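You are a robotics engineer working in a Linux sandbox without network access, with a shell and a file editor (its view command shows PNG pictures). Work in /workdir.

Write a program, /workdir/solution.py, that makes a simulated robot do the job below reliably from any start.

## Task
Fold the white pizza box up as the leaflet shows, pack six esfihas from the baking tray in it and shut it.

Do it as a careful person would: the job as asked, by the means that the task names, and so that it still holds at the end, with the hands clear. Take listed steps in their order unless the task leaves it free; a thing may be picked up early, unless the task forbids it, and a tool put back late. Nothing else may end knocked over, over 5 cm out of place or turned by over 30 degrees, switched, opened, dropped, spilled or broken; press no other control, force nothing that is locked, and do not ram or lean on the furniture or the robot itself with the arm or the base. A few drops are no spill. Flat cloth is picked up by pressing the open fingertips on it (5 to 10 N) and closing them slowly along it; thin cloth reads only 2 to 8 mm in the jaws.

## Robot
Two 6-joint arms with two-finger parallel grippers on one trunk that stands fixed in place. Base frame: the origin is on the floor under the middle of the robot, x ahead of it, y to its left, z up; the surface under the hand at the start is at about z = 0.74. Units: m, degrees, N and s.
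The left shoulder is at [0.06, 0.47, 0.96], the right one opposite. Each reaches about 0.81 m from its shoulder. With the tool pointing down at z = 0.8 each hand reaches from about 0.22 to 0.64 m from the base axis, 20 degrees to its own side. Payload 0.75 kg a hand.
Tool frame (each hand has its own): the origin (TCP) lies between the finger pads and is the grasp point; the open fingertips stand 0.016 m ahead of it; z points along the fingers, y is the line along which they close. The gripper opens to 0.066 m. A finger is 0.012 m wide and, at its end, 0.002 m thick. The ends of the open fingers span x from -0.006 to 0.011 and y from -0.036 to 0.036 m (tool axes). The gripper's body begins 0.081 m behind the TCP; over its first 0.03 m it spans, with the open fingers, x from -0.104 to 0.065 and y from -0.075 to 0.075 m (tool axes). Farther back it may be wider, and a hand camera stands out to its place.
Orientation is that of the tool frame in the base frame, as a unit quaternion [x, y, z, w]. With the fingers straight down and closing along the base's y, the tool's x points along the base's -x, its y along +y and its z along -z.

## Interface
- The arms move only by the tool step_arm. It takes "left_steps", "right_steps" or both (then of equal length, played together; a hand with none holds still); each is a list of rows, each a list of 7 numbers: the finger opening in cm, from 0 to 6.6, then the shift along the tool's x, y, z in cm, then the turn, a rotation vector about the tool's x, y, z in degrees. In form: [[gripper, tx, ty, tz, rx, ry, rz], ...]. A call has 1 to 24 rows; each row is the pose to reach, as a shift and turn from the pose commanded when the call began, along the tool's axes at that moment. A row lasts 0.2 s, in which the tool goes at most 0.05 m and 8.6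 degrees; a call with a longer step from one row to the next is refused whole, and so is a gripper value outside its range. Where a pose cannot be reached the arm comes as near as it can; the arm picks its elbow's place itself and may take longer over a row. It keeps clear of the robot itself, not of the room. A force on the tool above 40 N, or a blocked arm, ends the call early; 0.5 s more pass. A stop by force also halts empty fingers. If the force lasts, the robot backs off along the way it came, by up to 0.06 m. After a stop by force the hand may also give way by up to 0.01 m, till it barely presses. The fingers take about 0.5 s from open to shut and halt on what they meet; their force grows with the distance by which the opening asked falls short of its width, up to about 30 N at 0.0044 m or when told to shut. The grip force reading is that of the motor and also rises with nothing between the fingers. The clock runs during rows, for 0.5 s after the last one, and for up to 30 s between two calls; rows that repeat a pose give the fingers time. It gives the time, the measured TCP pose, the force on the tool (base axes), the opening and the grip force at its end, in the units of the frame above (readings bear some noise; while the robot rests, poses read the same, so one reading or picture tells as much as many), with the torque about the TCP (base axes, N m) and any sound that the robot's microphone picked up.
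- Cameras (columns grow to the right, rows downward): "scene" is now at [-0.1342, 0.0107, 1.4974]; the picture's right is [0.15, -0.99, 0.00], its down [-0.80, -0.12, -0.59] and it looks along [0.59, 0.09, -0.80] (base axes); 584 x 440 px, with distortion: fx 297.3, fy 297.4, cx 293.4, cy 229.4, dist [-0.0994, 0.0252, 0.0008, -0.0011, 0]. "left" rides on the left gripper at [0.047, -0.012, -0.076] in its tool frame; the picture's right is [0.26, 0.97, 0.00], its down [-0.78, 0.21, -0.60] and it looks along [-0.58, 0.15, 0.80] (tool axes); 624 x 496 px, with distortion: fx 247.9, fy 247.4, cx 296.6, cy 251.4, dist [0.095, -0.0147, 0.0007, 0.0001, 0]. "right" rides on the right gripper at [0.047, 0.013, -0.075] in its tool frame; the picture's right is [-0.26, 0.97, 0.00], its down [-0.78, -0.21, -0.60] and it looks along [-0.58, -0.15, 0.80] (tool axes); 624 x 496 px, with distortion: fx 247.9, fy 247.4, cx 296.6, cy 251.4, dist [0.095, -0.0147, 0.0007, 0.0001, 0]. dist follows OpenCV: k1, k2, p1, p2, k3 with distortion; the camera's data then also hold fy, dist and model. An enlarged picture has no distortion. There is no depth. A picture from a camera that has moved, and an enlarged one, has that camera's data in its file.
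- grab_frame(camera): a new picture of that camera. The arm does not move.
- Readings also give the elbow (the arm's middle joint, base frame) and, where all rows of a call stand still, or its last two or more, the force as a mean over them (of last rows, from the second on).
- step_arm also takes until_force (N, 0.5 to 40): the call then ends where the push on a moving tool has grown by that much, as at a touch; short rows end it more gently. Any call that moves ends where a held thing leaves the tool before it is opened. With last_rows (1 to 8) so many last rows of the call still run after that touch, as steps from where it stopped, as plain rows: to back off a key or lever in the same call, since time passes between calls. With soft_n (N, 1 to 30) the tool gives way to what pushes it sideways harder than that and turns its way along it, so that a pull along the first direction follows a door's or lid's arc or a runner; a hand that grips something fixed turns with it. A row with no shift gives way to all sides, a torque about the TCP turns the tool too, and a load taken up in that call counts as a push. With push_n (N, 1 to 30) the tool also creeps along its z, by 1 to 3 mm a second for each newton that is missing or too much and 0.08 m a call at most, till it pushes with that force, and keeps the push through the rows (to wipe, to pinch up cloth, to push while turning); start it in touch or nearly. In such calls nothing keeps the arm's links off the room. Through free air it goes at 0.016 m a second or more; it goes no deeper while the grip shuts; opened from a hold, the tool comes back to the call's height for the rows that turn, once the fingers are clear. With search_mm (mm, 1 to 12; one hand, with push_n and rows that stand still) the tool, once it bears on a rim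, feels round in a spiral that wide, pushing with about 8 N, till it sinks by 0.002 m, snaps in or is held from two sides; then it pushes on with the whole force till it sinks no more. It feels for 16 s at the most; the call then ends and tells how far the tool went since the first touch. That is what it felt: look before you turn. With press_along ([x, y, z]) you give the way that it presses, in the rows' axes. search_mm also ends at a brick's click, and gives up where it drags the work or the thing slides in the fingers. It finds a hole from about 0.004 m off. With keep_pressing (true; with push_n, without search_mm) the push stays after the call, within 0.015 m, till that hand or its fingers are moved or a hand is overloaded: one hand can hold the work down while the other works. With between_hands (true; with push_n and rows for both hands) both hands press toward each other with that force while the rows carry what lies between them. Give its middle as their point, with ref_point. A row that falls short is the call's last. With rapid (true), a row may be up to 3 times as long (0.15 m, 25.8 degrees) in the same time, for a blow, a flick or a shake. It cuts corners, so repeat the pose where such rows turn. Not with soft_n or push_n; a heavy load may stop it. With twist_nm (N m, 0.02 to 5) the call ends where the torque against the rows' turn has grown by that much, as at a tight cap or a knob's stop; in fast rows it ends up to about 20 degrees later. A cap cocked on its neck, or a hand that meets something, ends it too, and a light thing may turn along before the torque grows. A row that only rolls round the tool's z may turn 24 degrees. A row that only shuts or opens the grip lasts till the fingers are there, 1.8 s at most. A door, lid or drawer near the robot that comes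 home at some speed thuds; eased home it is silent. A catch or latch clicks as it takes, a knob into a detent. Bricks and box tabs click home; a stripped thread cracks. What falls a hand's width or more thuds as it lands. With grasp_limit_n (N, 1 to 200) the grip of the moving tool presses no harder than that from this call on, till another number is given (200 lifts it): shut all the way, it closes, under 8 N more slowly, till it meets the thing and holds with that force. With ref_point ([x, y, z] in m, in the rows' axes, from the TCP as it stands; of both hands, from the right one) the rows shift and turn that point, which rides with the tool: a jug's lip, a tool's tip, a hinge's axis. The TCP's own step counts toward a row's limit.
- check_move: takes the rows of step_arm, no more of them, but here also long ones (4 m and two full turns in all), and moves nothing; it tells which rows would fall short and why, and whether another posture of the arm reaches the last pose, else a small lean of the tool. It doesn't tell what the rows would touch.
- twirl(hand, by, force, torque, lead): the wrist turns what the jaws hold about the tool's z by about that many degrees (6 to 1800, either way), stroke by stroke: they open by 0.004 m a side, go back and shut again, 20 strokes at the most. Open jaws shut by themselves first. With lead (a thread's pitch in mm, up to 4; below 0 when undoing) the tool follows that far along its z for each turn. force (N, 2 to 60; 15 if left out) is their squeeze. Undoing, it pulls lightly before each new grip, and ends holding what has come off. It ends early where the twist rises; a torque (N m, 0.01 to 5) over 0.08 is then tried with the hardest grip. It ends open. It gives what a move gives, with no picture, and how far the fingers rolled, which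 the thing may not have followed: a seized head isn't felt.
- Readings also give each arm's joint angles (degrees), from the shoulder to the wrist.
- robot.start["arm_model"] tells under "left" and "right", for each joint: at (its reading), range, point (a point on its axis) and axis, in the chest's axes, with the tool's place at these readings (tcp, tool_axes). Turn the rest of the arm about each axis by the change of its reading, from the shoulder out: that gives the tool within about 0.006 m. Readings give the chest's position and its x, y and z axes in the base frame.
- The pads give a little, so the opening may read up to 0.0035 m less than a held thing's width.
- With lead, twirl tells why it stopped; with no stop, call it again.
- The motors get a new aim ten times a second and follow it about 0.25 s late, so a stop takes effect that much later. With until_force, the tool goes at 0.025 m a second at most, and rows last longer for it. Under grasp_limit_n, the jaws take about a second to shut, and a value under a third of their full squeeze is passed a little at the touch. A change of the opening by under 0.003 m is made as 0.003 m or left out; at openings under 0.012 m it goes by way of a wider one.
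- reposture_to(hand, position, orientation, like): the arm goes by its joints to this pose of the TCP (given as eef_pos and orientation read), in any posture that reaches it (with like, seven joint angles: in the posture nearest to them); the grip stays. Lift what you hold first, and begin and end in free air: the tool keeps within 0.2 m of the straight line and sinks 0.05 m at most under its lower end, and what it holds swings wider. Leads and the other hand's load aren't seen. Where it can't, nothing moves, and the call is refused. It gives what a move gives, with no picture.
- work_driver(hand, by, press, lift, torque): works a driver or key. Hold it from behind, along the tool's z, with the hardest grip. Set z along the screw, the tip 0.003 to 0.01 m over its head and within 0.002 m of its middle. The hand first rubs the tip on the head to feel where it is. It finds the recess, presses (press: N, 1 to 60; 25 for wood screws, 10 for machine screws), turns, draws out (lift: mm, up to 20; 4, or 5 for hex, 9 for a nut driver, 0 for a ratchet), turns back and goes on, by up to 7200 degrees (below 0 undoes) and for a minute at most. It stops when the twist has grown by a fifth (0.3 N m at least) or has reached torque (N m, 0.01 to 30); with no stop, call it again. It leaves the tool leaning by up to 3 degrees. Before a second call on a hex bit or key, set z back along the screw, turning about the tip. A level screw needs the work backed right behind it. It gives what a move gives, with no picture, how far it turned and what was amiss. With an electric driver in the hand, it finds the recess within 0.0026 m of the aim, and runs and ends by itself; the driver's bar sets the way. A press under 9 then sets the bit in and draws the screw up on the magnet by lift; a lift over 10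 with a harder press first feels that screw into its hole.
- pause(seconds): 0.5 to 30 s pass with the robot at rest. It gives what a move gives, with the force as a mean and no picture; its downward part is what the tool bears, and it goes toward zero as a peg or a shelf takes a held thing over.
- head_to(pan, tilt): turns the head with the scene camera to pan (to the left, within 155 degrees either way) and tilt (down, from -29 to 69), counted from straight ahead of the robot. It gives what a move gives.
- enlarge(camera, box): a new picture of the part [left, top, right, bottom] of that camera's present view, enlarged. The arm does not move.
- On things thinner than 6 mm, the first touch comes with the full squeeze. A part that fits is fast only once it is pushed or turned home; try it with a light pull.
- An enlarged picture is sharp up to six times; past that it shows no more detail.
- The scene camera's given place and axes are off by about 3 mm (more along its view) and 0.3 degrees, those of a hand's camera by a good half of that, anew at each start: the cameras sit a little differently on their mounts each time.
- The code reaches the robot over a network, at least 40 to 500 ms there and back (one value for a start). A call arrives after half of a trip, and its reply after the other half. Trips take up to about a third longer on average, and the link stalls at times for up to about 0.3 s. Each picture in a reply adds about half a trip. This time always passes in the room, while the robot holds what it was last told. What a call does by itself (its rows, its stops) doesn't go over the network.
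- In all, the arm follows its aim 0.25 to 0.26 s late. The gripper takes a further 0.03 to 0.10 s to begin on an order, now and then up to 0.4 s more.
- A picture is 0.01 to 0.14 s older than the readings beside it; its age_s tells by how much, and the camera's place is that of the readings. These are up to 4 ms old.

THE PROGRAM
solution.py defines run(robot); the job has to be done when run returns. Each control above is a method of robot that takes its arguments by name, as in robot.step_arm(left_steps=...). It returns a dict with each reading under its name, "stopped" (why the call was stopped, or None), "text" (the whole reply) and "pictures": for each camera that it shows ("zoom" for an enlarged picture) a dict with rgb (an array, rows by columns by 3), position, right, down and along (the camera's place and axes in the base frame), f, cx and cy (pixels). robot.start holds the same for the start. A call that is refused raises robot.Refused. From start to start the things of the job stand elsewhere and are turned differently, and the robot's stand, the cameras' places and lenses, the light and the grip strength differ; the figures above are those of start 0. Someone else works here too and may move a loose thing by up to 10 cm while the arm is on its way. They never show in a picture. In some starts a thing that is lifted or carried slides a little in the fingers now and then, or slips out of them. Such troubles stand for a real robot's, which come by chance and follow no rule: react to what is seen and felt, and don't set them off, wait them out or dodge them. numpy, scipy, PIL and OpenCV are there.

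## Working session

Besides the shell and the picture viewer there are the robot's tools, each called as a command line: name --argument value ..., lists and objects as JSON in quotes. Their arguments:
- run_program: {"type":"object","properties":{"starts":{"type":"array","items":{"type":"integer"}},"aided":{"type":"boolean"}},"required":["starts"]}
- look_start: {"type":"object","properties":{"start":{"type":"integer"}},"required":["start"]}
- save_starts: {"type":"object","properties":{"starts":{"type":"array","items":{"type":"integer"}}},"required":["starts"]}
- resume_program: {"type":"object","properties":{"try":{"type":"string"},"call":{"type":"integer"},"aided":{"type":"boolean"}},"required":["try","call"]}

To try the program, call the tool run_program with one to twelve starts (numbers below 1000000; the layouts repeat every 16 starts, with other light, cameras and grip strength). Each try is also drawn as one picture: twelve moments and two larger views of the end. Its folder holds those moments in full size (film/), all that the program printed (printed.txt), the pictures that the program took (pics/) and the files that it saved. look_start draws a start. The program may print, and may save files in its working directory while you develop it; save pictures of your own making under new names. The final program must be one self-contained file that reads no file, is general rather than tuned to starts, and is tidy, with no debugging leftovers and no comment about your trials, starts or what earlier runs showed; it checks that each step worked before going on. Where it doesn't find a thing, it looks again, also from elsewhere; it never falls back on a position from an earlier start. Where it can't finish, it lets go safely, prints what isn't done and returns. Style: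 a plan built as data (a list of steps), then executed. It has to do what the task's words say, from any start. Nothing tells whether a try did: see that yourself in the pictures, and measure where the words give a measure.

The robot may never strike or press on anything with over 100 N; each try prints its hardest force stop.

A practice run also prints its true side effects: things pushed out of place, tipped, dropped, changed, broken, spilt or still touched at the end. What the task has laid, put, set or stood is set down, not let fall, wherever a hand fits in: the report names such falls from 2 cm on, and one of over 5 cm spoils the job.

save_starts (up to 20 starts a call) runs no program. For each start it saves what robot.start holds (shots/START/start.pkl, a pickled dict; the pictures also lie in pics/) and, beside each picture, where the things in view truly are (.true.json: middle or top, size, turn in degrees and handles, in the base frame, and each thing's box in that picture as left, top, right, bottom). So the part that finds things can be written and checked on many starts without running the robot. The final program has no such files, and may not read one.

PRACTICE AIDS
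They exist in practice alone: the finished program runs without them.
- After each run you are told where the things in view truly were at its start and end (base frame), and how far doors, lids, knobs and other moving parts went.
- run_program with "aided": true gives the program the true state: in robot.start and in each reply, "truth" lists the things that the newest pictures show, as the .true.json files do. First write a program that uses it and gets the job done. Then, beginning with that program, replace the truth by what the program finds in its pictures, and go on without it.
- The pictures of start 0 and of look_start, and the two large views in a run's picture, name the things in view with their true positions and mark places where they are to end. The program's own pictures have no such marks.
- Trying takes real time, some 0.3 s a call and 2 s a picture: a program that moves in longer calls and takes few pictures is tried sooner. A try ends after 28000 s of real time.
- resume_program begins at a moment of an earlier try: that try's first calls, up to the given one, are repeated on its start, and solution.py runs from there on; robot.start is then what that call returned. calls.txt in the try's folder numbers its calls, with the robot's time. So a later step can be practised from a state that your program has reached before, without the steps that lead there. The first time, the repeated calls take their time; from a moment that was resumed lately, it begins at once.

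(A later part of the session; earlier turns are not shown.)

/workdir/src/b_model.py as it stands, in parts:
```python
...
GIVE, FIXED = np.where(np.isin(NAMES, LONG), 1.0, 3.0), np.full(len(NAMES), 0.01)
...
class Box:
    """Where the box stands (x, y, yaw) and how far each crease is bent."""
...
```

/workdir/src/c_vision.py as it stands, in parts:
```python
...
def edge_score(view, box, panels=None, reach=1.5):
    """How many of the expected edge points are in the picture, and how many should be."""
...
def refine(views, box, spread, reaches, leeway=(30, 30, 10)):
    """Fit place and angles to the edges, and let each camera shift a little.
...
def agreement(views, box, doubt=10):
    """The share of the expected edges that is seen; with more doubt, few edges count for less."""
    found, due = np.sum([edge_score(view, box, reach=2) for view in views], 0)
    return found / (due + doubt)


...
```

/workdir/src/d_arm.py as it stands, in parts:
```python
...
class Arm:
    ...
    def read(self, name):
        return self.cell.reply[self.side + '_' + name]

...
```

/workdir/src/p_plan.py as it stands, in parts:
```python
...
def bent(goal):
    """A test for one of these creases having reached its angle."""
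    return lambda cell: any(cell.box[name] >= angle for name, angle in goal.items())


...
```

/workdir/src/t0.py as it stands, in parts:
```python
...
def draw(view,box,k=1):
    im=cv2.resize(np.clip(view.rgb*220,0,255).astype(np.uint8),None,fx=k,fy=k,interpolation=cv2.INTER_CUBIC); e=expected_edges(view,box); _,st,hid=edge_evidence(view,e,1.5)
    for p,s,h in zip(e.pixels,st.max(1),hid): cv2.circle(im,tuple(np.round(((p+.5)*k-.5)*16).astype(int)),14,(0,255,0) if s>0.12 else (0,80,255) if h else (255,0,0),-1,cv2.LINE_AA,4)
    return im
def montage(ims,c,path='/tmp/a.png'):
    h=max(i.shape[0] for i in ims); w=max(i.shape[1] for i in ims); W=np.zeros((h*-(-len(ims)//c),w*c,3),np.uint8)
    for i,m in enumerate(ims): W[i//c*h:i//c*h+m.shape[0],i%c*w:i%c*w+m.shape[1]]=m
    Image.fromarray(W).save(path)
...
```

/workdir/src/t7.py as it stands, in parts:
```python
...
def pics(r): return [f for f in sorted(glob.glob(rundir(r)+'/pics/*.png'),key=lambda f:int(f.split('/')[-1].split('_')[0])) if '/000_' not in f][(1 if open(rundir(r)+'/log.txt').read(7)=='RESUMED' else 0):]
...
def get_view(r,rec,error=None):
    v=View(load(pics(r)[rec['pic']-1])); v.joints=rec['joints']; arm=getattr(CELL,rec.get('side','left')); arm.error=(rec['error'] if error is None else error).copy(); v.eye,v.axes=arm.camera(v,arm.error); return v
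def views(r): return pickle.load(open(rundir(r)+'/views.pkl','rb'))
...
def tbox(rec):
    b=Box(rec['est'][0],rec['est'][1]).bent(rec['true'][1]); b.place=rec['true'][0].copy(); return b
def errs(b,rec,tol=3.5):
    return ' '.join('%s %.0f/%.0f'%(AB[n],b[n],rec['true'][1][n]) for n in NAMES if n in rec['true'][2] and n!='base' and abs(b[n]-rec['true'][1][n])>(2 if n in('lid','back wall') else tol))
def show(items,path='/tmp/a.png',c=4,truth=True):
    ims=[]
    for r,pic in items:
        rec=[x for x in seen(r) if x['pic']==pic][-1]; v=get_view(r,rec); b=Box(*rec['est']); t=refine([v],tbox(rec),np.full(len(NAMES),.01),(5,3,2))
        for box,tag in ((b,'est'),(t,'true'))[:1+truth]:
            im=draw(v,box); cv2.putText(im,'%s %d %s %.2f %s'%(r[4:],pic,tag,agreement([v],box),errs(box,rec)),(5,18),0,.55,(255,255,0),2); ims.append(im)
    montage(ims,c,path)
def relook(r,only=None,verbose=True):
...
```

```bash
cd /workdir/runs; ls | tail -12; for s in 0 8; do echo == $s; grep -v "^   " 105_start$s/log.txt | cut -c1-220 | tail -60; done
```

```text
101_start1
102_start1
103_start1
104_start1
105_start0
105_start10
105_start14
105_start2
105_start3
105_start4
105_start7
105_start8
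== 0
STEP press_strip call 524 real 909
 hover fw 0 -106 +1 +1 527 pic 93 t 1040 place 390 532 1 d 2.3 1.5 0.6  BAD wt 89/80 ffe 86/90 iw 106/99 ns 84/89 fw 85/89 nfe 86/90
 LOOK 539 pic 94 t 1054 place 388 529 1 d 0.0 -1.3 0.6  
STEP rock back wall call 539 real 927
 hover bw -76 106 +1 +1 542 pic 95 t 1058 place 391 528 1 d 3.0 -2.0 0.8  
 LOOK 555 pic 97 t 1084 place 386 527 -0 d 1.2 -3.3 0.3 bw=11 
STEP bend_tab far wing call 555 real 958
 MOVE
 hover fs 102 0 +1 +1 558 pic 98 t 1099 place 388 527 -0 d 2.3 -2.9 0.5  
 LOOK 567 pic 99 t 1113 place 282 519 -0 d 1.7 -2.3 0.3  
STEP bend_tab far wing call 567 real 989
 confirm left False 570 pic 100 t 1118 place 282 519 -0 d 1.7 -2.3 0.3  
 LOOK 578 pic 103 t 1130 place 282 520 -0 d 1.9 -0.9 0.2  
 hover fW 98 225 -1 +1 580 pic 103 t 1137 place 282 520 -0 d 1.9 -0.9 0.2  
 LOOK 596 pic 105 t 1165 place 283 518 0 d 1.8 0.1 0.7 fW=65 
STEP draw_over far wing call 596 real 1045
 MOVE
 hover fs 102 0 +1 +1 599 pic 106 t 1188 place 283 518 0 d 1.8 -0.2 0.7  
 LOOK 608 pic 107 t 1202 place 329 518 -5 d 1.5 -2.9 0.7  
STEP draw_over far wing call 608 real 1079
 confirm left False 611 pic 108 t 1206 place 329 518 -5 d 1.5 -2.9 0.7  
again: the box is not seen
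 LOOK 623 pic 113 t 1228 place 332 520 -5 d 4.8 -0.9 0.7  
STEP draw_over far wing call 623 real 1101
 confirm left False 626 pic 114 t 1232 place 332 520 -5 d 4.8 -0.9 0.7  
again: the box is not seen
 LOOK 638 pic 119 t 1254 place 332 520 -5 d 4.5 -0.7 0.7  
STEP draw_over far wing call 638 real 1125
 confirm left False 641 pic 120 t 1259 place 332 520 -5 d 4.5 -0.7 0.7  
again: the box is not seen
 LOOK 653 pic 125 t 1280 place 332 520 -5 d 4.8 -0.9 0.7  
STEP draw_over far wing call 653 real 1148
 confirm left False 656 pic 126 t 1284 place 332 520 -5 d 4.8 -0.9 0.7  
again: the box is not seen
 LOOK 668 pic 131 t 1306 place 332 520 -5 d 4.5 -0.6 0.7  
STEP draw_over far wing call 668 real 1169
 confirm left False 671 pic 132 t 1310 place 332 520 -5 d 4.5 -0.6 0.7  
again: the box is not seen
 LOOK 687 pic 139 t 1337 place 333 519 -5 d 5.8 -1.8 0.9  
STEP draw_over far wing call 687 real 1195
 confirm left False 690 pic 140 t 1341 place 333 519 -5 d 5.8 -1.8 0.9  
 LOOK 697 pic 143 t 1353 place 329 522 -5 d 2.0 1.1 0.5  
again: the box has moved
 LOOK 699 pic 144 t 1358 place 330 518 -5 d 2.6 -2.8 0.7  BAD fw 94/89
STEP draw_over far wing call 699 real 1211
 confirm left False 702 pic 145 t 1362 place 330 518 -5 d 2.6 -2.8 0.7  
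 LOOK 710 pic 148 t 1374 place 330 521 -5 d 2.3 0.4 0.6  
again: the box has moved
 LOOK 712 pic 149 t 1380 place 330 518 -5 d 2.2 -2.8 0.7  BAD fw 94/89
STEP draw_over far wing call 712 real 1226
 confirm left False 715 pic 150 t 1383 place 330 518 -5 d 2.2 -2.8 0.7  
 LOOK 722 pic 153 t 1395 place 331 522 -5 d 3.2 0.6 0.7  
again: the box has moved
 LOOK 724 pic 154 t 1400 place 329 518 -5 d 2.1 -2.9 0.7  BAD fw 94/89
STEP draw_over far wing call 724 real 1241
 confirm left False 727 pic 155 t 1404 place 329 518 -5 d 2.1 -2.9 0.7  
 LOOK 734 pic 158 t 1416 place 330 521 -5 d 2.8 0.4 0.7  
again: the box has moved
 LOOK 736 pic 159 t 1421 place 330 518 -5 d 2.7 -2.7 0.7  BAD fw 93/89
not done: fold the wings and the flap in; pack six esfihas; shut the lid
== 8
 hover fw 0 -106 -1 +1 417 pic 73 t 825 place 359 421 1 d 2.2 2.3 -0.2  BAD wt -2/2
 LOOK 432 pic 75 t 854 place 356 418 1 d 0.4 1.0 -0.2 fw=33 wt=-2 iw=4 BAD wt -2/2
STEP raise_wall call 432 real 734
 hover fw 0 -106 -1 +1 435 pic 76 t 861 place 357 419 1 d 1.8 2.0 -0.4  BAD wt -2/2
 LOOK 451 pic 78 t 889 place 354 420 1 d -0.0 1.5 -0.4 fw=48 BAD wt -2/2 ns 82/74
STEP crease_top call 451 real 765
 hover fw 0 -106 -1 +1 454 pic 79 t 896 place 355 420 1 d 0.8 1.8 -0.4  BAD wt -2/2 ns 82/74
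 LOOK 466 pic 81 t 922 place 352 421 1 d 0.6 0.5 -0.5 fw=48 wt=27 iw=2 BAD ns 82/78
STEP fold_strip call 466 real 802
 hover fw 0 -106 -1 +1 469 pic 82 t 929 place 353 422 1 d 1.2 1.2 -0.5  BAD ns 82/78
 LOOK 494 pic 84 t 979 place 352 429 0 d 1.3 2.4 -0.7 fw=87 wt=90 iw=105 ns=90 nfe=86 fs=90 ffe=86 BAD ffe 86/90 wt 90/80 iw 105/99 nfe 86/90
STEP press_strip call 494 real 871
 hover fw 0 -106 +1 +1 497 pic 85 t 993 place 352 429 0 d 1.5 2.8 -0.7  BAD ffe 86/90 wt 90/80 iw 105/99 nfe 86/90
 LOOK 507 pic 86 t 1006 place 353 427 0 d 2.1 1.0 -0.6  
STEP rock back wall call 507 real 887
 hover bw -76 106 +1 +1 510 pic 87 t 1009 place 353 428 1 d 2.4 1.3 -0.5  
 LOOK 523 pic 89 t 1035 place 348 425 -1 d -1.1 -0.9 -0.9 bw=11 BAD fw 95/89
STEP bend_tab far wing call 523 real 916
 hover fW 98 225 -1 +1 527 pic 90 t 1045 place 348 425 -1 d -1.1 -0.9 -0.9  
 LOOK 542 pic 92 t 1072 place 354 420 0 d 0.6 -0.1 0.0 fW=1 BAD fW 1/65
STEP bend_tab far wing call 542 real 951
 MOVE
 hover fs 102 0 +1 +1 545 pic 93 t 1090 place 354 419 0 d 1.0 -1.2 0.1  BAD fw 95/89
 LOOK 554 pic 94 t 1104 place 293 418 0 d 3.1 -2.5 -0.8  BAD fw 95/89
STEP bend_tab far wing call 554 real 986
 confirm left False 557 pic 95 t 1109 place 293 418 0 d 3.1 -2.5 -0.8  BAD fW 1/65
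 LOOK 561 pic 96 t 1114 place 267 423 0 d -22.3 2.7 -0.9  BAD fW 1/65
again: the box has moved
 LOOK 563 pic 97 t 1116 place 288 422 0 d -1.8 1.2 -0.8  BAD fw 95/89
STEP bend_tab far wing call 563 real 996
 confirm left False 566 pic 98 t 1121 place 288 422 0 d -1.8 1.2 -0.8  BAD fW -1/65
 LOOK 570 pic 99 t 1126 place 268 423 0 d -21.5 2.8 -0.9  BAD fW -1/65
again: the box has moved
 LOOK 576 pic 102 t 1135 place 290 419 0 d 0.2 -1.4 -0.8  BAD fw 95/89
STEP bend_tab far wing call 576 real 1012
 confirm left False 579 pic 103 t 1142 place 290 419 0 d 0.2 -1.4 -0.8  BAD fW -1/65
 LOOK 583 pic 104 t 1146 place 268 423 0 d -21.9 2.6 -0.9  BAD fW -1/65
again: the box has moved
 LOOK 589 pic 107 t 1156 place 289 419 0 d -0.1 -1.5 -0.8  BAD fw 95/89
STEP bend_tab far wing call 589 real 1029
 confirm left False 592 pic 108 t 1162 place 289 419 0 d -0.1 -1.5 -0.8  BAD fW -1/65
 LOOK 596 pic 109 t 1167 place 268 423 0 d -21.6 2.7 -0.9  BAD fW -1/65
again: the box has moved
 LOOK 602 pic 112 t 1177 place 289 419 0 d -0.4 -1.2 -0.9  BAD fw 95/89
STEP bend_tab far wing call 602 real 1045
 confirm left False 605 pic 113 t 1183 place 289 419 0 d -0.4 -1.2 -0.9  BAD fW -1/65
 LOOK 609 pic 114 t 1188 place 268 423 0 d -21.7 2.8 -0.9  BAD fW -1/65
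again: the box has moved
 LOOK 615 pic 117 t 1198 place 289 419 0 d -0.2 -1.3 -0.8  BAD fw 95/89
STEP bend_tab far wing call 615 real 1062
 confirm left False 618 pic 118 t 1204 place 289 419 0 d -0.2 -1.3 -0.8  BAD fW -1/65
 LOOK 622 pic 119 t 1209 place 268 423 0 d -21.7 2.7 -0.9  BAD fW -1/65
again: the box has moved
 LOOK 628 pic 122 t 1219 place 289 419 0 d -0.3 -1.1 -0.9  BAD fw 95/89
STEP bend_tab far wing call 628 real 1078
 confirm left False 631 pic 123 t 1226 place 289 419 0 d -0.3 -1.1 -0.9  BAD fW -1/65
 LOOK 635 pic 124 t 1230 place 268 423 0 d -21.8 2.8 -0.9  BAD fW -1/65
again: the box has moved
 LOOK 641 pic 127 t 1240 place 289 419 0 d -0.1 -1.6 -0.8  BAD fw 95/89
not done: fold the wings and the flap in; pack six esfihas; shut the lid
```

```bash
cd /workdir/runs; for s in 4; do echo == $s; grep -v "^   " 105_start$s/log.txt | cut -c1-200 | grep -v "^ hover" ; done
```

```text
== 4
STEP start call 0 real 0
again: the box has moved
STEP start call 33 real 48
MEASURED left [-0.  -0.4  0.5 -0.4  0.1 -1.9 -0.6 -1.5 -1.8 -2.1  0.6  2.8 -0.1  0.3  0. ] box [321.4 257.8   1.1] [323. 258.   1.]
 LOOK 77 pic 19 t 154 place 321 258 1 d -0.3 0.6 -0.0  
STEP lever_side far side call 77 real 105
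 LOOK 98 pic 22 t 193 place 322 257 1 d -0.6 0.2 -0.1 fbe=19 
STEP lever_side far side call 98 real 141
 MOVE
 LOOK 110 pic 24 t 220 place 306 533 -35 d -2.3 -0.7 -0.1  BAD fbe 19/24
STEP lever_side far side call 110 real 165
 LOOK 129 pic 27 t 256 place 306 533 -35 d -1.3 -1.5 -0.1 fs=18 
STEP pry_side far side call 129 real 201
 LOOK 152 pic 30 t 300 place 298 537 -35 d -2.1 -1.4 0.2 fs=40 
STEP bite_side far side call 152 real 238
 LOOK 168 pic 33 t 333 place 292 534 -35 d -7.4 0.4 -1.3 fs=45 BAD fs 45/72 fbe 22/8
STEP bite_side far side call 168 real 265
 LOOK 184 pic 36 t 366 place 291 533 -35 d -4.2 -0.5 -0.4 fs=65 BAD fs 65/74 fbe 20/8
STEP draw_over far side call 184 real 292
 LOOK 204 pic 39 t 404 place 292 532 -35 d -4.0 -1.6 -0.1 fs=81 ffe=-5 fbe=-3 
STEP lever_side near side call 204 real 324
 MOVE
 LOOK 216 pic 41 t 428 place 416 541 -5 d -2.0 -2.5 -0.1  
STEP lever_side near side call 216 real 346
 LOOK 235 pic 44 t 465 place 418 535 -4 d -3.9 -1.4 0.3 nbe=20 
STEP lever_side near side call 235 real 376
 LOOK 255 pic 47 t 501 place 420 536 -3 d -2.4 -0.8 0.4 ns=19 
STEP pry_side near side call 255 real 402
 LOOK 278 pic 50 t 537 place 434 536 -4 d -3.3 -1.7 -0.1 ns=37 
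STEP bite_side near side call 278 real 429
 LOOK 294 pic 53 t 568 place 435 534 -4 d -1.4 -1.5 0.1 ns=70 BAD nbe 20/8
STEP draw_over near side call 294 real 454
again: stopped in row 4 (left hand): the force on the tool passed its limit at 40 N (the readings are from after the stop); the commanded pose is now the measured one
 LOOK 312 pic 56 t 597 place 450 535 -5 d -2.9 -0.4 0.3 ns=71 nfe=-2 nbe=6 
STEP draw_over near side call 312 real 476
 MOVE
 LOOK 324 pic 58 t 622 place 418 539 -5 d -2.4 -2.4 -0.2  
STEP draw_over near side call 324 real 497
 LOOK 348 pic 61 t 661 place 418 542 -5 d -2.1 -1.3 0.7 ns=85 nfe=-10 nbe=-4 
STEP roll_ear near front ear call 348 real 528
 LOOK 364 pic 64 t 698 place 409 542 -5 d -2.7 0.0 0.1 nfe=79 BAD ns 80/83
STEP roll_ear near back ear call 364 real 562
 LOOK 380 pic 67 t 734 place 399 536 -8 d -3.1 -0.4 0.2 nbe=83 
STEP roll_ear far front ear call 380 real 595
 LOOK 396 pic 70 t 770 place 405 540 -11 d -1.3 -2.1 0.4 ffe=78 
STEP roll_ear far back ear call 396 real 623
 LOOK 412 pic 73 t 806 place 410 533 -7 d -1.1 -0.3 -0.1 fbe=82 
STEP rock front wall call 412 real 656
 LOOK 428 pic 76 t 838 place 403 535 -6 d -3.3 -0.8 0.1 fw=16 
STEP raise_strip call 428 real 681
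 LOOK 445 pic 79 t 871 place 401 536 -5 d -2.5 0.2 0.5 fw=31 wt=3 iw=5 
STEP raise_wall call 445 real 713
 LOOK 461 pic 82 t 904 place 400 537 -5 d -2.7 0.4 -0.1 fw=46 
STEP crease_top call 461 real 741
 LOOK 476 pic 85 t 936 place 400 541 -5 d -2.3 4.1 -0.4 fw=48 wt=18 iw=-4 BAD iw -4/5 wt 18/26
STEP crease_top call 476 real 773
 LOOK 491 pic 88 t 970 place 408 647 -5 d -6.5 -6.9 0.4 fw=43 wt=14 iw=-7 BAD iw -7/3 wt 14/19 fw 43/28 ffe 79/75
STEP crease_top call 491 real 801
 confirm left False 494 pic 89 t 979 place 408 647 -5 d -6.5 -6.9 0.4  BAD iw -7/3 wt 14/19 fw 43/28 ffe 79/75
 LOOK 498 pic 90 t 984 place 412 651 -5 d -2.4 -2.4 0.5  BAD iw -7/3 wt 14/19 fw 39/28
again: the box has moved
 LOOK 500 pic 91 t 986 place 412 653 -6 d -2.1 -1.1 0.4  BAD iw -7/3 wt 14/19 fw 39/28
STEP raise_wall call 500 real 815
 confirm left False 503 pic 92 t 990 place 412 653 -6 d -2.1 -1.1 0.4  BAD iw -7/3 wt 14/19 fw 39/28
 LOOK 507 pic 93 t 995 place 413 652 -5 d -1.5 -1.4 0.5  BAD iw -7/3 wt 14/19 fw 37/28
 LOOK 525 pic 95 t 1026 place 410 656 -5 d -3.0 0.3 -0.3 fw=51 BAD iw -7/3 wt 14/19 fw 51/46
STEP crease_top call 525 real 849
 confirm left False 528 pic 96 t 1034 place 410 656 -5 d -3.0 0.3 -0.3  BAD iw -7/3 wt 14/19 fw 51/46
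 LOOK 532 pic 97 t 1039 place 412 656 -5 d -1.3 -0.2 -0.3  BAD iw -7/3 wt 14/19 fw 51/46
 LOOK 547 pic 99 t 1069 place 410 658 -5 d -3.1 -1.9 -0.3 fw=45 wt=36 iw=-1 BAD iw -1/4
STEP fold_strip call 547 real 888
again: stopped in row 4 (left hand): the force on the tool passed its limit at 44 N (the readings are from after the stop); the commanded pose is now the measured one
 LOOK 569 pic 102 t 1117 place 414 675 -6 d -4.0 -5.9 -0.1 fw=54 wt=70 iw=2 ns=80 nfe=89 fs=83 ffe=84 BAD iw 2/23 wt 70/55 ns 80/85 fw 54/46 ffe 84/80 nfe 89/82
STEP fold_strip call 569 real 946
again: stopped in row 9 (left hand): the force on the tool passed its limit at 40 N (the readings are from after the stop); the commanded pose is now the measured one
 LOOK 590 pic 105 t 1171 place 419 703 -6 d -3.6 -4.0 -0.2 fw=51 wt=71 iw=3 ns=81 nfe=86 fs=82 ffe=83 BAD iw 3/23 wt 71/55 ns 81/85 fw 51/46 nfe 86/82
STEP fold_strip call 590 real 1002
 MOVE
 LOOK 602 pic 107 t 1202 place 409 643 -1 d -2.1 -1.2 0.1  BAD iw 3/23 wt 71/55 fw 51/45 nfe 86/81
STEP fold_strip call 602 real 1029
again: stopped in row 9 (left hand): the force on the tool passed its limit at 40 N (the readings are from after the stop); the commanded pose is now the measured one
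 LOOK 623 pic 110 t 1245 place 408 665 -1 d -3.2 -4.8 -0.3 fw=51 wt=72 iw=2 ns=82 nfe=89 fs=82 ffe=83 BAD iw 2/23 wt 72/55 fw 51/46 ffe 83/80 nfe 89/82
STEP fold_strip call 623 real 1086
again: stopped in row 9 (left hand): the force on the tool passed its limit at 40 N (the readings are from after the stop); the commanded pose is now the measured one
 LOOK 644 pic 113 t 1299 place 410 692 -2 d -3.4 -4.0 0.3 fw=51 wt=72 iw=2 ns=82 nfe=86 fs=83 ffe=83 BAD iw 2/23 wt 72/55 fw 51/46 nfe 86/82
STEP fold_strip call 644 real 1150
again: stopped in row 4 (left hand): the force on the tool passed its limit at 45 N (the readings are from after the stop); the commanded pose is now the measured one
 LOOK 666 pic 116 t 1354 place 413 718 -2 d -3.5 -9.4 -0.0 fw=61 wt=60 iw=3 ns=80 nfe=91 fs=82 ffe=86 BAD iw 3/23 wt 60/55 ns 80/85 fw 61/46 ffe 86/80 nfe 91/82
STEP fold_strip call 666 real 1213
 MOVE
 LOOK 678 pic 118 t 1385 place 409 645 -1 d -1.3 -3.6 0.1  BAD iw 3/23 ns 80/85 wt 60/55 fw 61/45 ffe 86/79 nfe 91/81
STEP fold_strip call 678 real 1239
again: stopped in row 9 (left hand): the force on the tool passed its limit at 43 N (the readings are from after the stop); the commanded pose is now the measured one
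 LOOK 699 pic 121 t 1428 place 410 665 -1 d -3.1 -8.7 -0.0 fw=58 wt=63 iw=3 ns=80 nfe=99 fs=82 ffe=86 BAD iw 3/23 wt 63/55 ns 80/85 fw 58/46 ffe 86/80 nfe 99/82
STEP fold_strip call 699 real 1288
again: stopped in row 9 (left hand): the force on the tool passed its limit at 40 N (the readings are from after the stop); the commanded pose is now the measured one
 LOOK 720 pic 124 t 1482 place 410 693 -1 d -3.6 -4.9 -0.2 fw=51 wt=71 iw=2 ns=81 nfe=87 fs=83 ffe=83 BAD iw 2/23 wt 71/55 ns 81/85 fw 51/46 nfe 87/82
STEP fold_strip call 720 real 1346
 MOVE
 LOOK 732 pic 126 t 1513 place 408 640 -0 d -2.0 -3.1 0.4  BAD iw 2/23 ns 81/85 wt 69/55 fw 49/45 nfe 87/82
STEP fold_strip call 732 real 1369
again: stopped in row 9 (left hand): the force on the tool passed its limit at 40 N (the readings are from after the stop); the commanded pose is now the measured one
 LOOK 753 pic 129 t 1555 place 409 662 -1 d -2.9 -9.0 0.1 fw=59 wt=63 iw=3 ns=80 nfe=91 fs=83 ffe=85 BAD iw 3/23 wt 63/55 ns 80/85 fw 59/46 ffe 85/80 nfe 91/82
not done: fold the front wall up and roll it over the ears; raise the back wall and the lid; fold the wings and the flap in; pack six esfihas; shut the lid
```

```bash
cd /workdir/runs; for s in 0 2 3 7 8; do echo == $s; grep -v "^   " 105_start$s/log.txt | grep -E "^STEP|again|MOVE|confirm .* False" | sed -E 's/ call [0-9]+ real [0-9]+//; s/^STEP //; s/ [0-9]+ pic.*//' | tr '\n' ';' | cut -c1-2000; echo; done
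```

```text
== 0
start;lever_side far side;lever_side far side;pry_side far side;bite_side far side;draw_over far side;draw_over far side;lever_side near side; MOVE;lever_side near side;lever_side near side;pry_side near side;bite_side near side;draw_over near side;roll_ear near front ear;roll_ear near back ear;roll_ear far front ear; MOVE;roll_ear far front ear;roll_ear far back ear;roll_ear far back ear;rock front wall;raise_strip; MOVE;raise_strip; confirm left False;raise_wall;crease_top;crease_top; confirm left False;again: the box has moved;crease_top; confirm left False;fold_strip;press_strip;rock back wall;bend_tab far wing; MOVE;bend_tab far wing; confirm left False;draw_over far wing; MOVE;draw_over far wing; confirm left False;again: the box is not seen;draw_over far wing; confirm left False;again: the box is not seen;draw_over far wing; confirm left False;again: the box is not seen;draw_over far wing; confirm left False;again: the box is not seen;draw_over far wing; confirm left False;again: the box is not seen;draw_over far wing; confirm left False;again: the box has moved;draw_over far wing; confirm left False;again: the box has moved;draw_over far wing; confirm left False;again: the box has moved;draw_over far wing; confirm left False;again: the box has moved;

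== 2
start;lever_side far side;lever_side far side;pry_side far side;bite_side far side;draw_over far side;lever_side near side; MOVE;lever_side near side;lever_side near side;pry_side near side;bite_side near side; MOVE;bite_side near side;draw_over near side;roll_ear near front ear;roll_ear near back ear; MOVE;roll_ear near back ear;roll_ear near back ear;roll_ear far front ear; MOVE;roll_ear far front ear;roll_ear far back ear;rock front wall; MOVE;rock front wall;raise_strip; MOVE;raise_strip;raise_wall;crease_top;fold_strip;press_strip;rock back wall;bend_tab far wing; MOVE;bend_tab far wing; confirm left False;again: the box has moved;bend_tab far wing;draw_over far wing;bend_tab near wing; MOVE;bend_tab near wing; confirm left False;again: the box has moved;bend_tab near wing;draw_over near wing;bend_tab flap; MOVE;bend_tab flap;measure_right; MOVE;measure_right;pack_esfiha;pack_esfiha;pack_esfiha;pack_esfiha;pack_esfiha;pack_esfiha;pack_esfiha;shut_lid;

== 3
start;lever_side far side; MOVE;lever_side far side; MOVE;lever_side far side;pry_side far side;bite_side far side;draw_over far side;lever_side near side; MOVE;lever_side near side;lever_side near side; MOVE;lever_side near side;pry_side near side;pry_side near side;bite_side near side; MOVE;bite_side near side;draw_over near side;roll_ear near front ear; MOVE;roll_ear near front ear;roll_ear near back ear;roll_ear far front ear;roll_ear far back ear; MOVE;roll_ear far back ear;roll_ear far back ear;rock front wall;raise_strip;raise_strip;raise_wall;crease_top;fold_strip;press_strip;rock back wall; MOVE;rock back wall;bend_tab far wing; MOVE;bend_tab far wing;draw_over far wing; MOVE;draw_over far wing;bend_tab near wing; MOVE;bend_tab near wing;draw_over near wing;bend_tab flap; MOVE;bend_tab flap;measure_right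; MOVE;measure_right;pack_esfiha;pack_esfiha;pack_esfiha;pack_esfiha;pack_esfiha;pack_esfiha;shut_lid;

== 7
start;lever_side far side;lever_side far side; MOVE;lever_side far side; MOVE;again: stopped in row 4 (left hand): the force on the tool passed its limit at 40 N (the readings are from after the stop); the commanded pose is now the measured one;lever_side far side; MOVE;lever_side far side;lever_side far side;pry_side far side;bite_side far side;bite_side far side; confirm left False;again: the box has moved;bite_side far side;draw_over far side; MOVE;draw_over far side;lever_side near side; MOVE;lever_side near side;lever_side near side;pry_side near side;bite_side near side; MOVE;bite_side near side;draw_over near side;roll_ear near front ear;roll_ear near back ear;roll_ear far front ear; MOVE;roll_ear far front ear;roll_ear far back ear;roll_ear far back ear;rock front wall;raise_strip; MOVE;raise_strip;raise_wall;crease_top;fold_strip;press_strip;rock back wall;bend_tab far wing; MOVE;bend_tab far wing;draw_over far wing; MOVE;draw_over far wing;bend_tab near wing; MOVE;bend_tab near wing;draw_over near wing;bend_tab flap; MOVE;bend_tab flap;measure_right; MOVE;measure_right;pack_esfiha;pack_esfiha;pack_esfiha;pack_esfiha;pack_esfiha;pack_esfiha;pack_esfiha;shut_lid;

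== 8
start;lever_side far side;lever_side far side; MOVE;lever_side far side;pry_side far side;bite_side far side;draw_over far side;lever_side near side; MOVE;lever_side near side;lever_side near side;pry_side near side;bite_side near side;draw_over near side;roll_ear near front ear;roll_ear near back ear;roll_ear far front ear; MOVE;roll_ear far front ear;roll_ear far back ear;roll_ear far back ear;rock front wall; MOVE;rock front wall;raise_strip; MOVE;raise_strip;raise_strip;raise_wall;crease_top;fold_strip;press_strip;rock back wall;bend_tab far wing;bend_tab far wing; MOVE;bend_tab far wing; confirm left False;again: the box has moved;bend_tab far wing; confirm left False;again: the box has moved;bend_tab far wing; confirm left False;again: the box has moved;bend_tab far wing; confirm left False;again: the box has moved;bend_tab far wing; confirm left False;again: the box has moved;bend_tab far wing; confirm left False;again: the box has moved;bend_tab far wing; confirm left False;again: the box has moved;
```

```bash
cd /workdir/src; cat t2.py; cat > /tmp/v.py <<'EOF'
exec(open('/workdir/src/t7.py').read())
def both(items,path='/tmp/a.png'):
    ims=[]
    for r,pic in items:
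        for rec,b,vs in relook(r,[pic]):
            t=refine(vs,tbox(rec),FIXED,(5,3,2))
            for box,tag in ((b or Box(*rec['est']),'est'),(t,'true')):
                for v in vs:
                    im=draw(v,box); cv2.putText(im,'%s %d %s %.2f %.0f/%.0f %s'%(r[4:],pic,tag,agreement(vs,box),*edge_score(v,box,reach=2),errs(box,rec)),(5,18),0,.55,(255,255,0),2); ims.append(im)
    montage(ims,4,path)
EOF
cat > /tmp/v1.py <<'EOF'
exec(open('/tmp/v.py').read())
both([('105_start8',92),('105_start4',33),('105_start4',102)])
EOF
python /tmp/v1.py
```

```text
exec(open('/workdir/src/t0.py').read())
src=open('/workdir/src/mock.py').read().replace("G={}; exec(compile(open('/workdir/solution.py').read(),'/workdir/solution.py','exec'),G)","G=globals()").split("if __name__")[0]; exec(src)
105_start8 [91, 92] ['far wing'] 3.5s 0.64 [ 0.6 -0.1  0. ] [10, -3] fW 1/65
105_start4 [32, 33] ['far side'] 0.7s 0.65 [-7.4  0.4 -1.3] [0, 0] fs 45/72 fbe 22/8
105_start4 [101, 102] ['near side'] 6.6s 0.68 [-4.  -5.9 -0.1] [-1, 0] fw 54/46 wt 70/55 iw 2/23 ns 80/85 nfe 89/82 ffe 84/80
```

View /tmp/a.png

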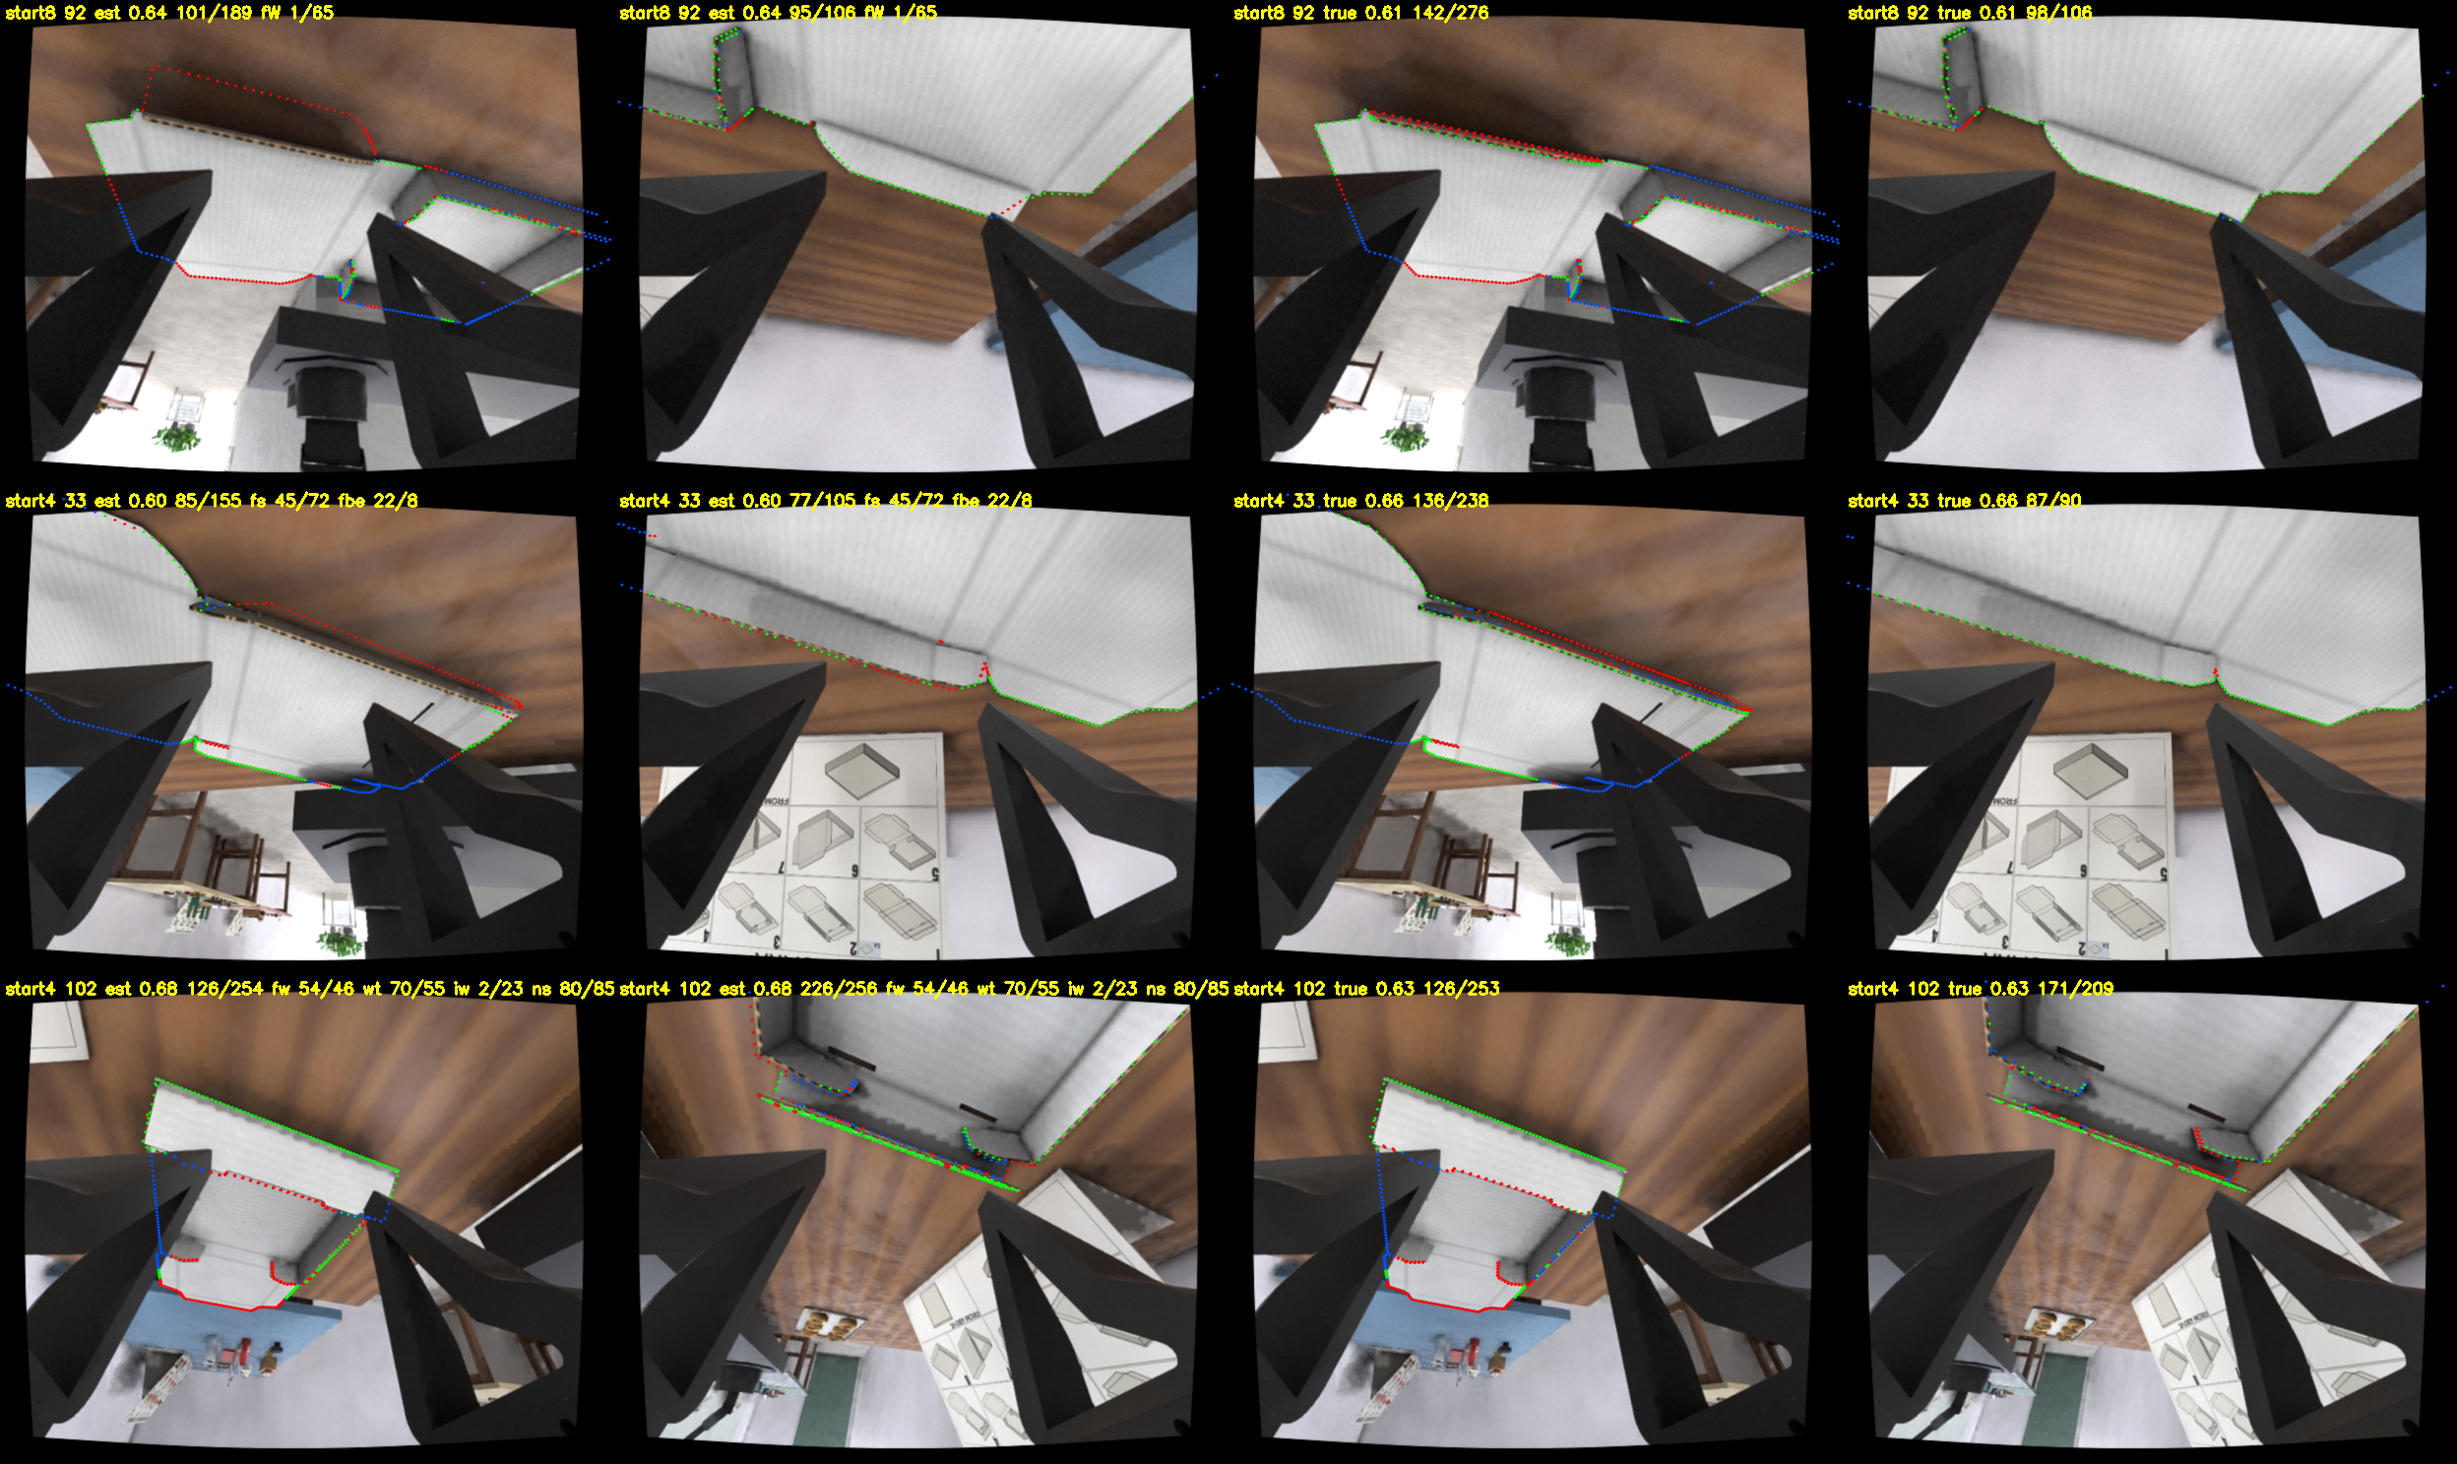

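```bash
cd /workdir/src; cat > /tmp/v2.py <<'EOF'
exec(open('/tmp/v.py').read())
ims=[]
r='105_start0'; V={x['pic']:x for x in views(r)}
for p in (108,109,110,111,147,148):
    if p not in V: continue
    v=get_view(r,V[p]); b=Box(V[p]['true'][0],V[p]['angles']).bent(V[p]['true'][1]); t=refine([v],b,FIXED,(5,3,2))
    im=draw(v,t); cv2.putText(im,'%d %.2f %s'%(p,agreement([v],t),t.place-b.place),(5,18),0,.55,(255,255,0),2); ims.append(im)
ims.append(np.array(Image.open(pics(r)[111]).convert('RGB')))
montage(ims,4)
EOF
python /tmp/v2.py; grep -n "" ../runs/105_start4/log.txt | sed -n '/crease_top call 476/,/LOOK 491/p' | cut -c1-170;  grep -n "" ../runs/105_start4/log.txt | sed -n '/fold_strip call 547/,/LOOK 569/p' | cut -c1-170
```

```text
308:STEP crease_top call 476 real 773
309: hover fw 0 -106 -1 +1 479 pic 86 t 944 place 400 541 -5 d -2.3 4.1 -0.4  BAD iw -4/5 wt 18/26
310:   480 pinch_and_roll l @ -6 -194 36 e -1 1 -0 F 2 -1 3 g 0.0 18N fw=32 wt=19 iw=3 ffe=75 nfe=76 box 409 599 -5  
311:   481 pinch_and_roll l @ -3 -193 46 e -2 1 -2 F -5 -1 3 g 0.0 18N fw=28 wt=20 box 412 631 -6  
312:   482 pinch_and_roll l @ -3 -214 38 e -1 1 -8 F -6 -3 4 g 0.0 17N fw=12 box 414 654 -6  
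313:   483 crease_top l @ -3 -250 37 e -1 -2 -1 F -6 2 2 g 0.0 18N fw=28 box 414 654 -6  
314:   484 crease_top l @ -1 -247 38 e -0 1 0 F 0 -1 -4 g 17.9 0N  box 414 654 -6  
315:   485 crease_top l @ -2 -261 105 e -1 -0 -1 F -1 0 -5 g 17.9 0N  box 414 654 -6  
316:   486 fingers l @ -2 -262 106 e -1 -2 1 F -0 0 -4 g 66.0 0N  box 414 654 -6  
317: LOOK 491 pic 88 t 970 place 408 647 -5 d -6.5 -6.9 0.4 fw=43 wt=14 iw=-7 BAD iw -7/3 wt 14/19 fw 43/28 ffe 79/75
354:STEP fold_strip call 547 real 888
355: hover fw 0 -106 -1 +1 550 pic 100 t 1077 place 411 659 -5 d -2.7 -1.2 -0.3  BAD iw -1/4
356:   551 pinch_and_roll l @ -4 -143 56 e -1 -0 -0 F 2 -0 3 g 2.1 22N  box 413 661 -5  
357:   552 pinch_and_roll l @ -2 -112 61 e -1 0 -2 F -6 -3 2 g 2.1 22N fw=63 wt=56 iw=8 ffe=82 nfe=82 box 413 669 -6  
358:   553 pinch_and_roll l @ -1 -93 53 e 0 0 -1 F -6 -5 14 g 2.1 22N fw=74 wt=74 iw=12 ffe=95 fs=78 nfe=93 box 414 670 -6  
359:   554 roll_strip l @ -2 -76 37 e -0 4 0 F 4 4 8 g 33.8 2N wt=94 iw=14 ffe=90 ns=90 fs=90 nfe=89 box 414 670 -6  
360:   555 roll_strip l @ -2 -79 52 e -0 0 1 F 1 0 18 g 31.5 0N  box 414 670 -6  
361:   556 roll_strip l @ -2 -89 45 e -2 8 0 F 2 6 13 g 0.7 0N fw=80 box 413 674 -6  
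362:   557 roll_strip l @ -2 -88 46 e -1 6 -1 F -6 -1 13 g 1.8 0N fw=77 box 413 671 -6  
363:   558 roll_strip l @ -2 -111 56 e 0 7 -0 F 3 5 4 g 49.9 0N  box 415 673 -6  
364:   559 roll_strip l @ -2 -115 36 e -1 1 -0 F 2 1 9 g 50.8 2N fw=73 wt=95 box 414 671 -6  
365:   560 clamp_strip l @ -1 -104 43 e 3 2 10 F -12 -3 27 g 27.6 1N fw=76 wt=73 iw=48 ffe=92 nfe=92 box 416 669 -6  
366:   561 clamp_strip l @ -1 -103 43 e 2 4 32 F -2 -0 6 g 27.8 1N wt=75 iw=46 box 416 669 -6  ['stopped in row 4 (left hand): the force on the tool passed its limit at 4
367:again: stopped in row 4 (left hand): the force on the tool passed its limit at 44 N (the readings are from after the stop); the commanded pose is now the measured one
368:   562 fingers l @ -2 -106 44 e 0 -0 0 F -1 -0 2 g 40.7 0N fw=80 wt=80 iw=36 ffe=89 nfe=89 box 417 671 -6  
369:   563 let_go l @ -3 -111 97 e -0 1 -1 F -2 -0 -5 g 40.7 0N fw=46 wt=55 iw=23 ffe=80 ns=85 fs=83 nfe=82 box 418 681 -6  
370:   564 fingers l @ -3 -110 98 e -1 2 0 F -1 -2 -5 g 65.8 0N  box 418 681 -6  
371: LOOK 569 pic 102 t 1117 place 414 675 -6 d -4.0 -5.9 -0.1 fw=54 wt=70 iw=2 ns=80 nfe=89 fs=83 ffe=84 BAD iw 2/23 wt 70/55 ns 80/85 fw 54/46 ffe 84/80 nfe 89/82
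```

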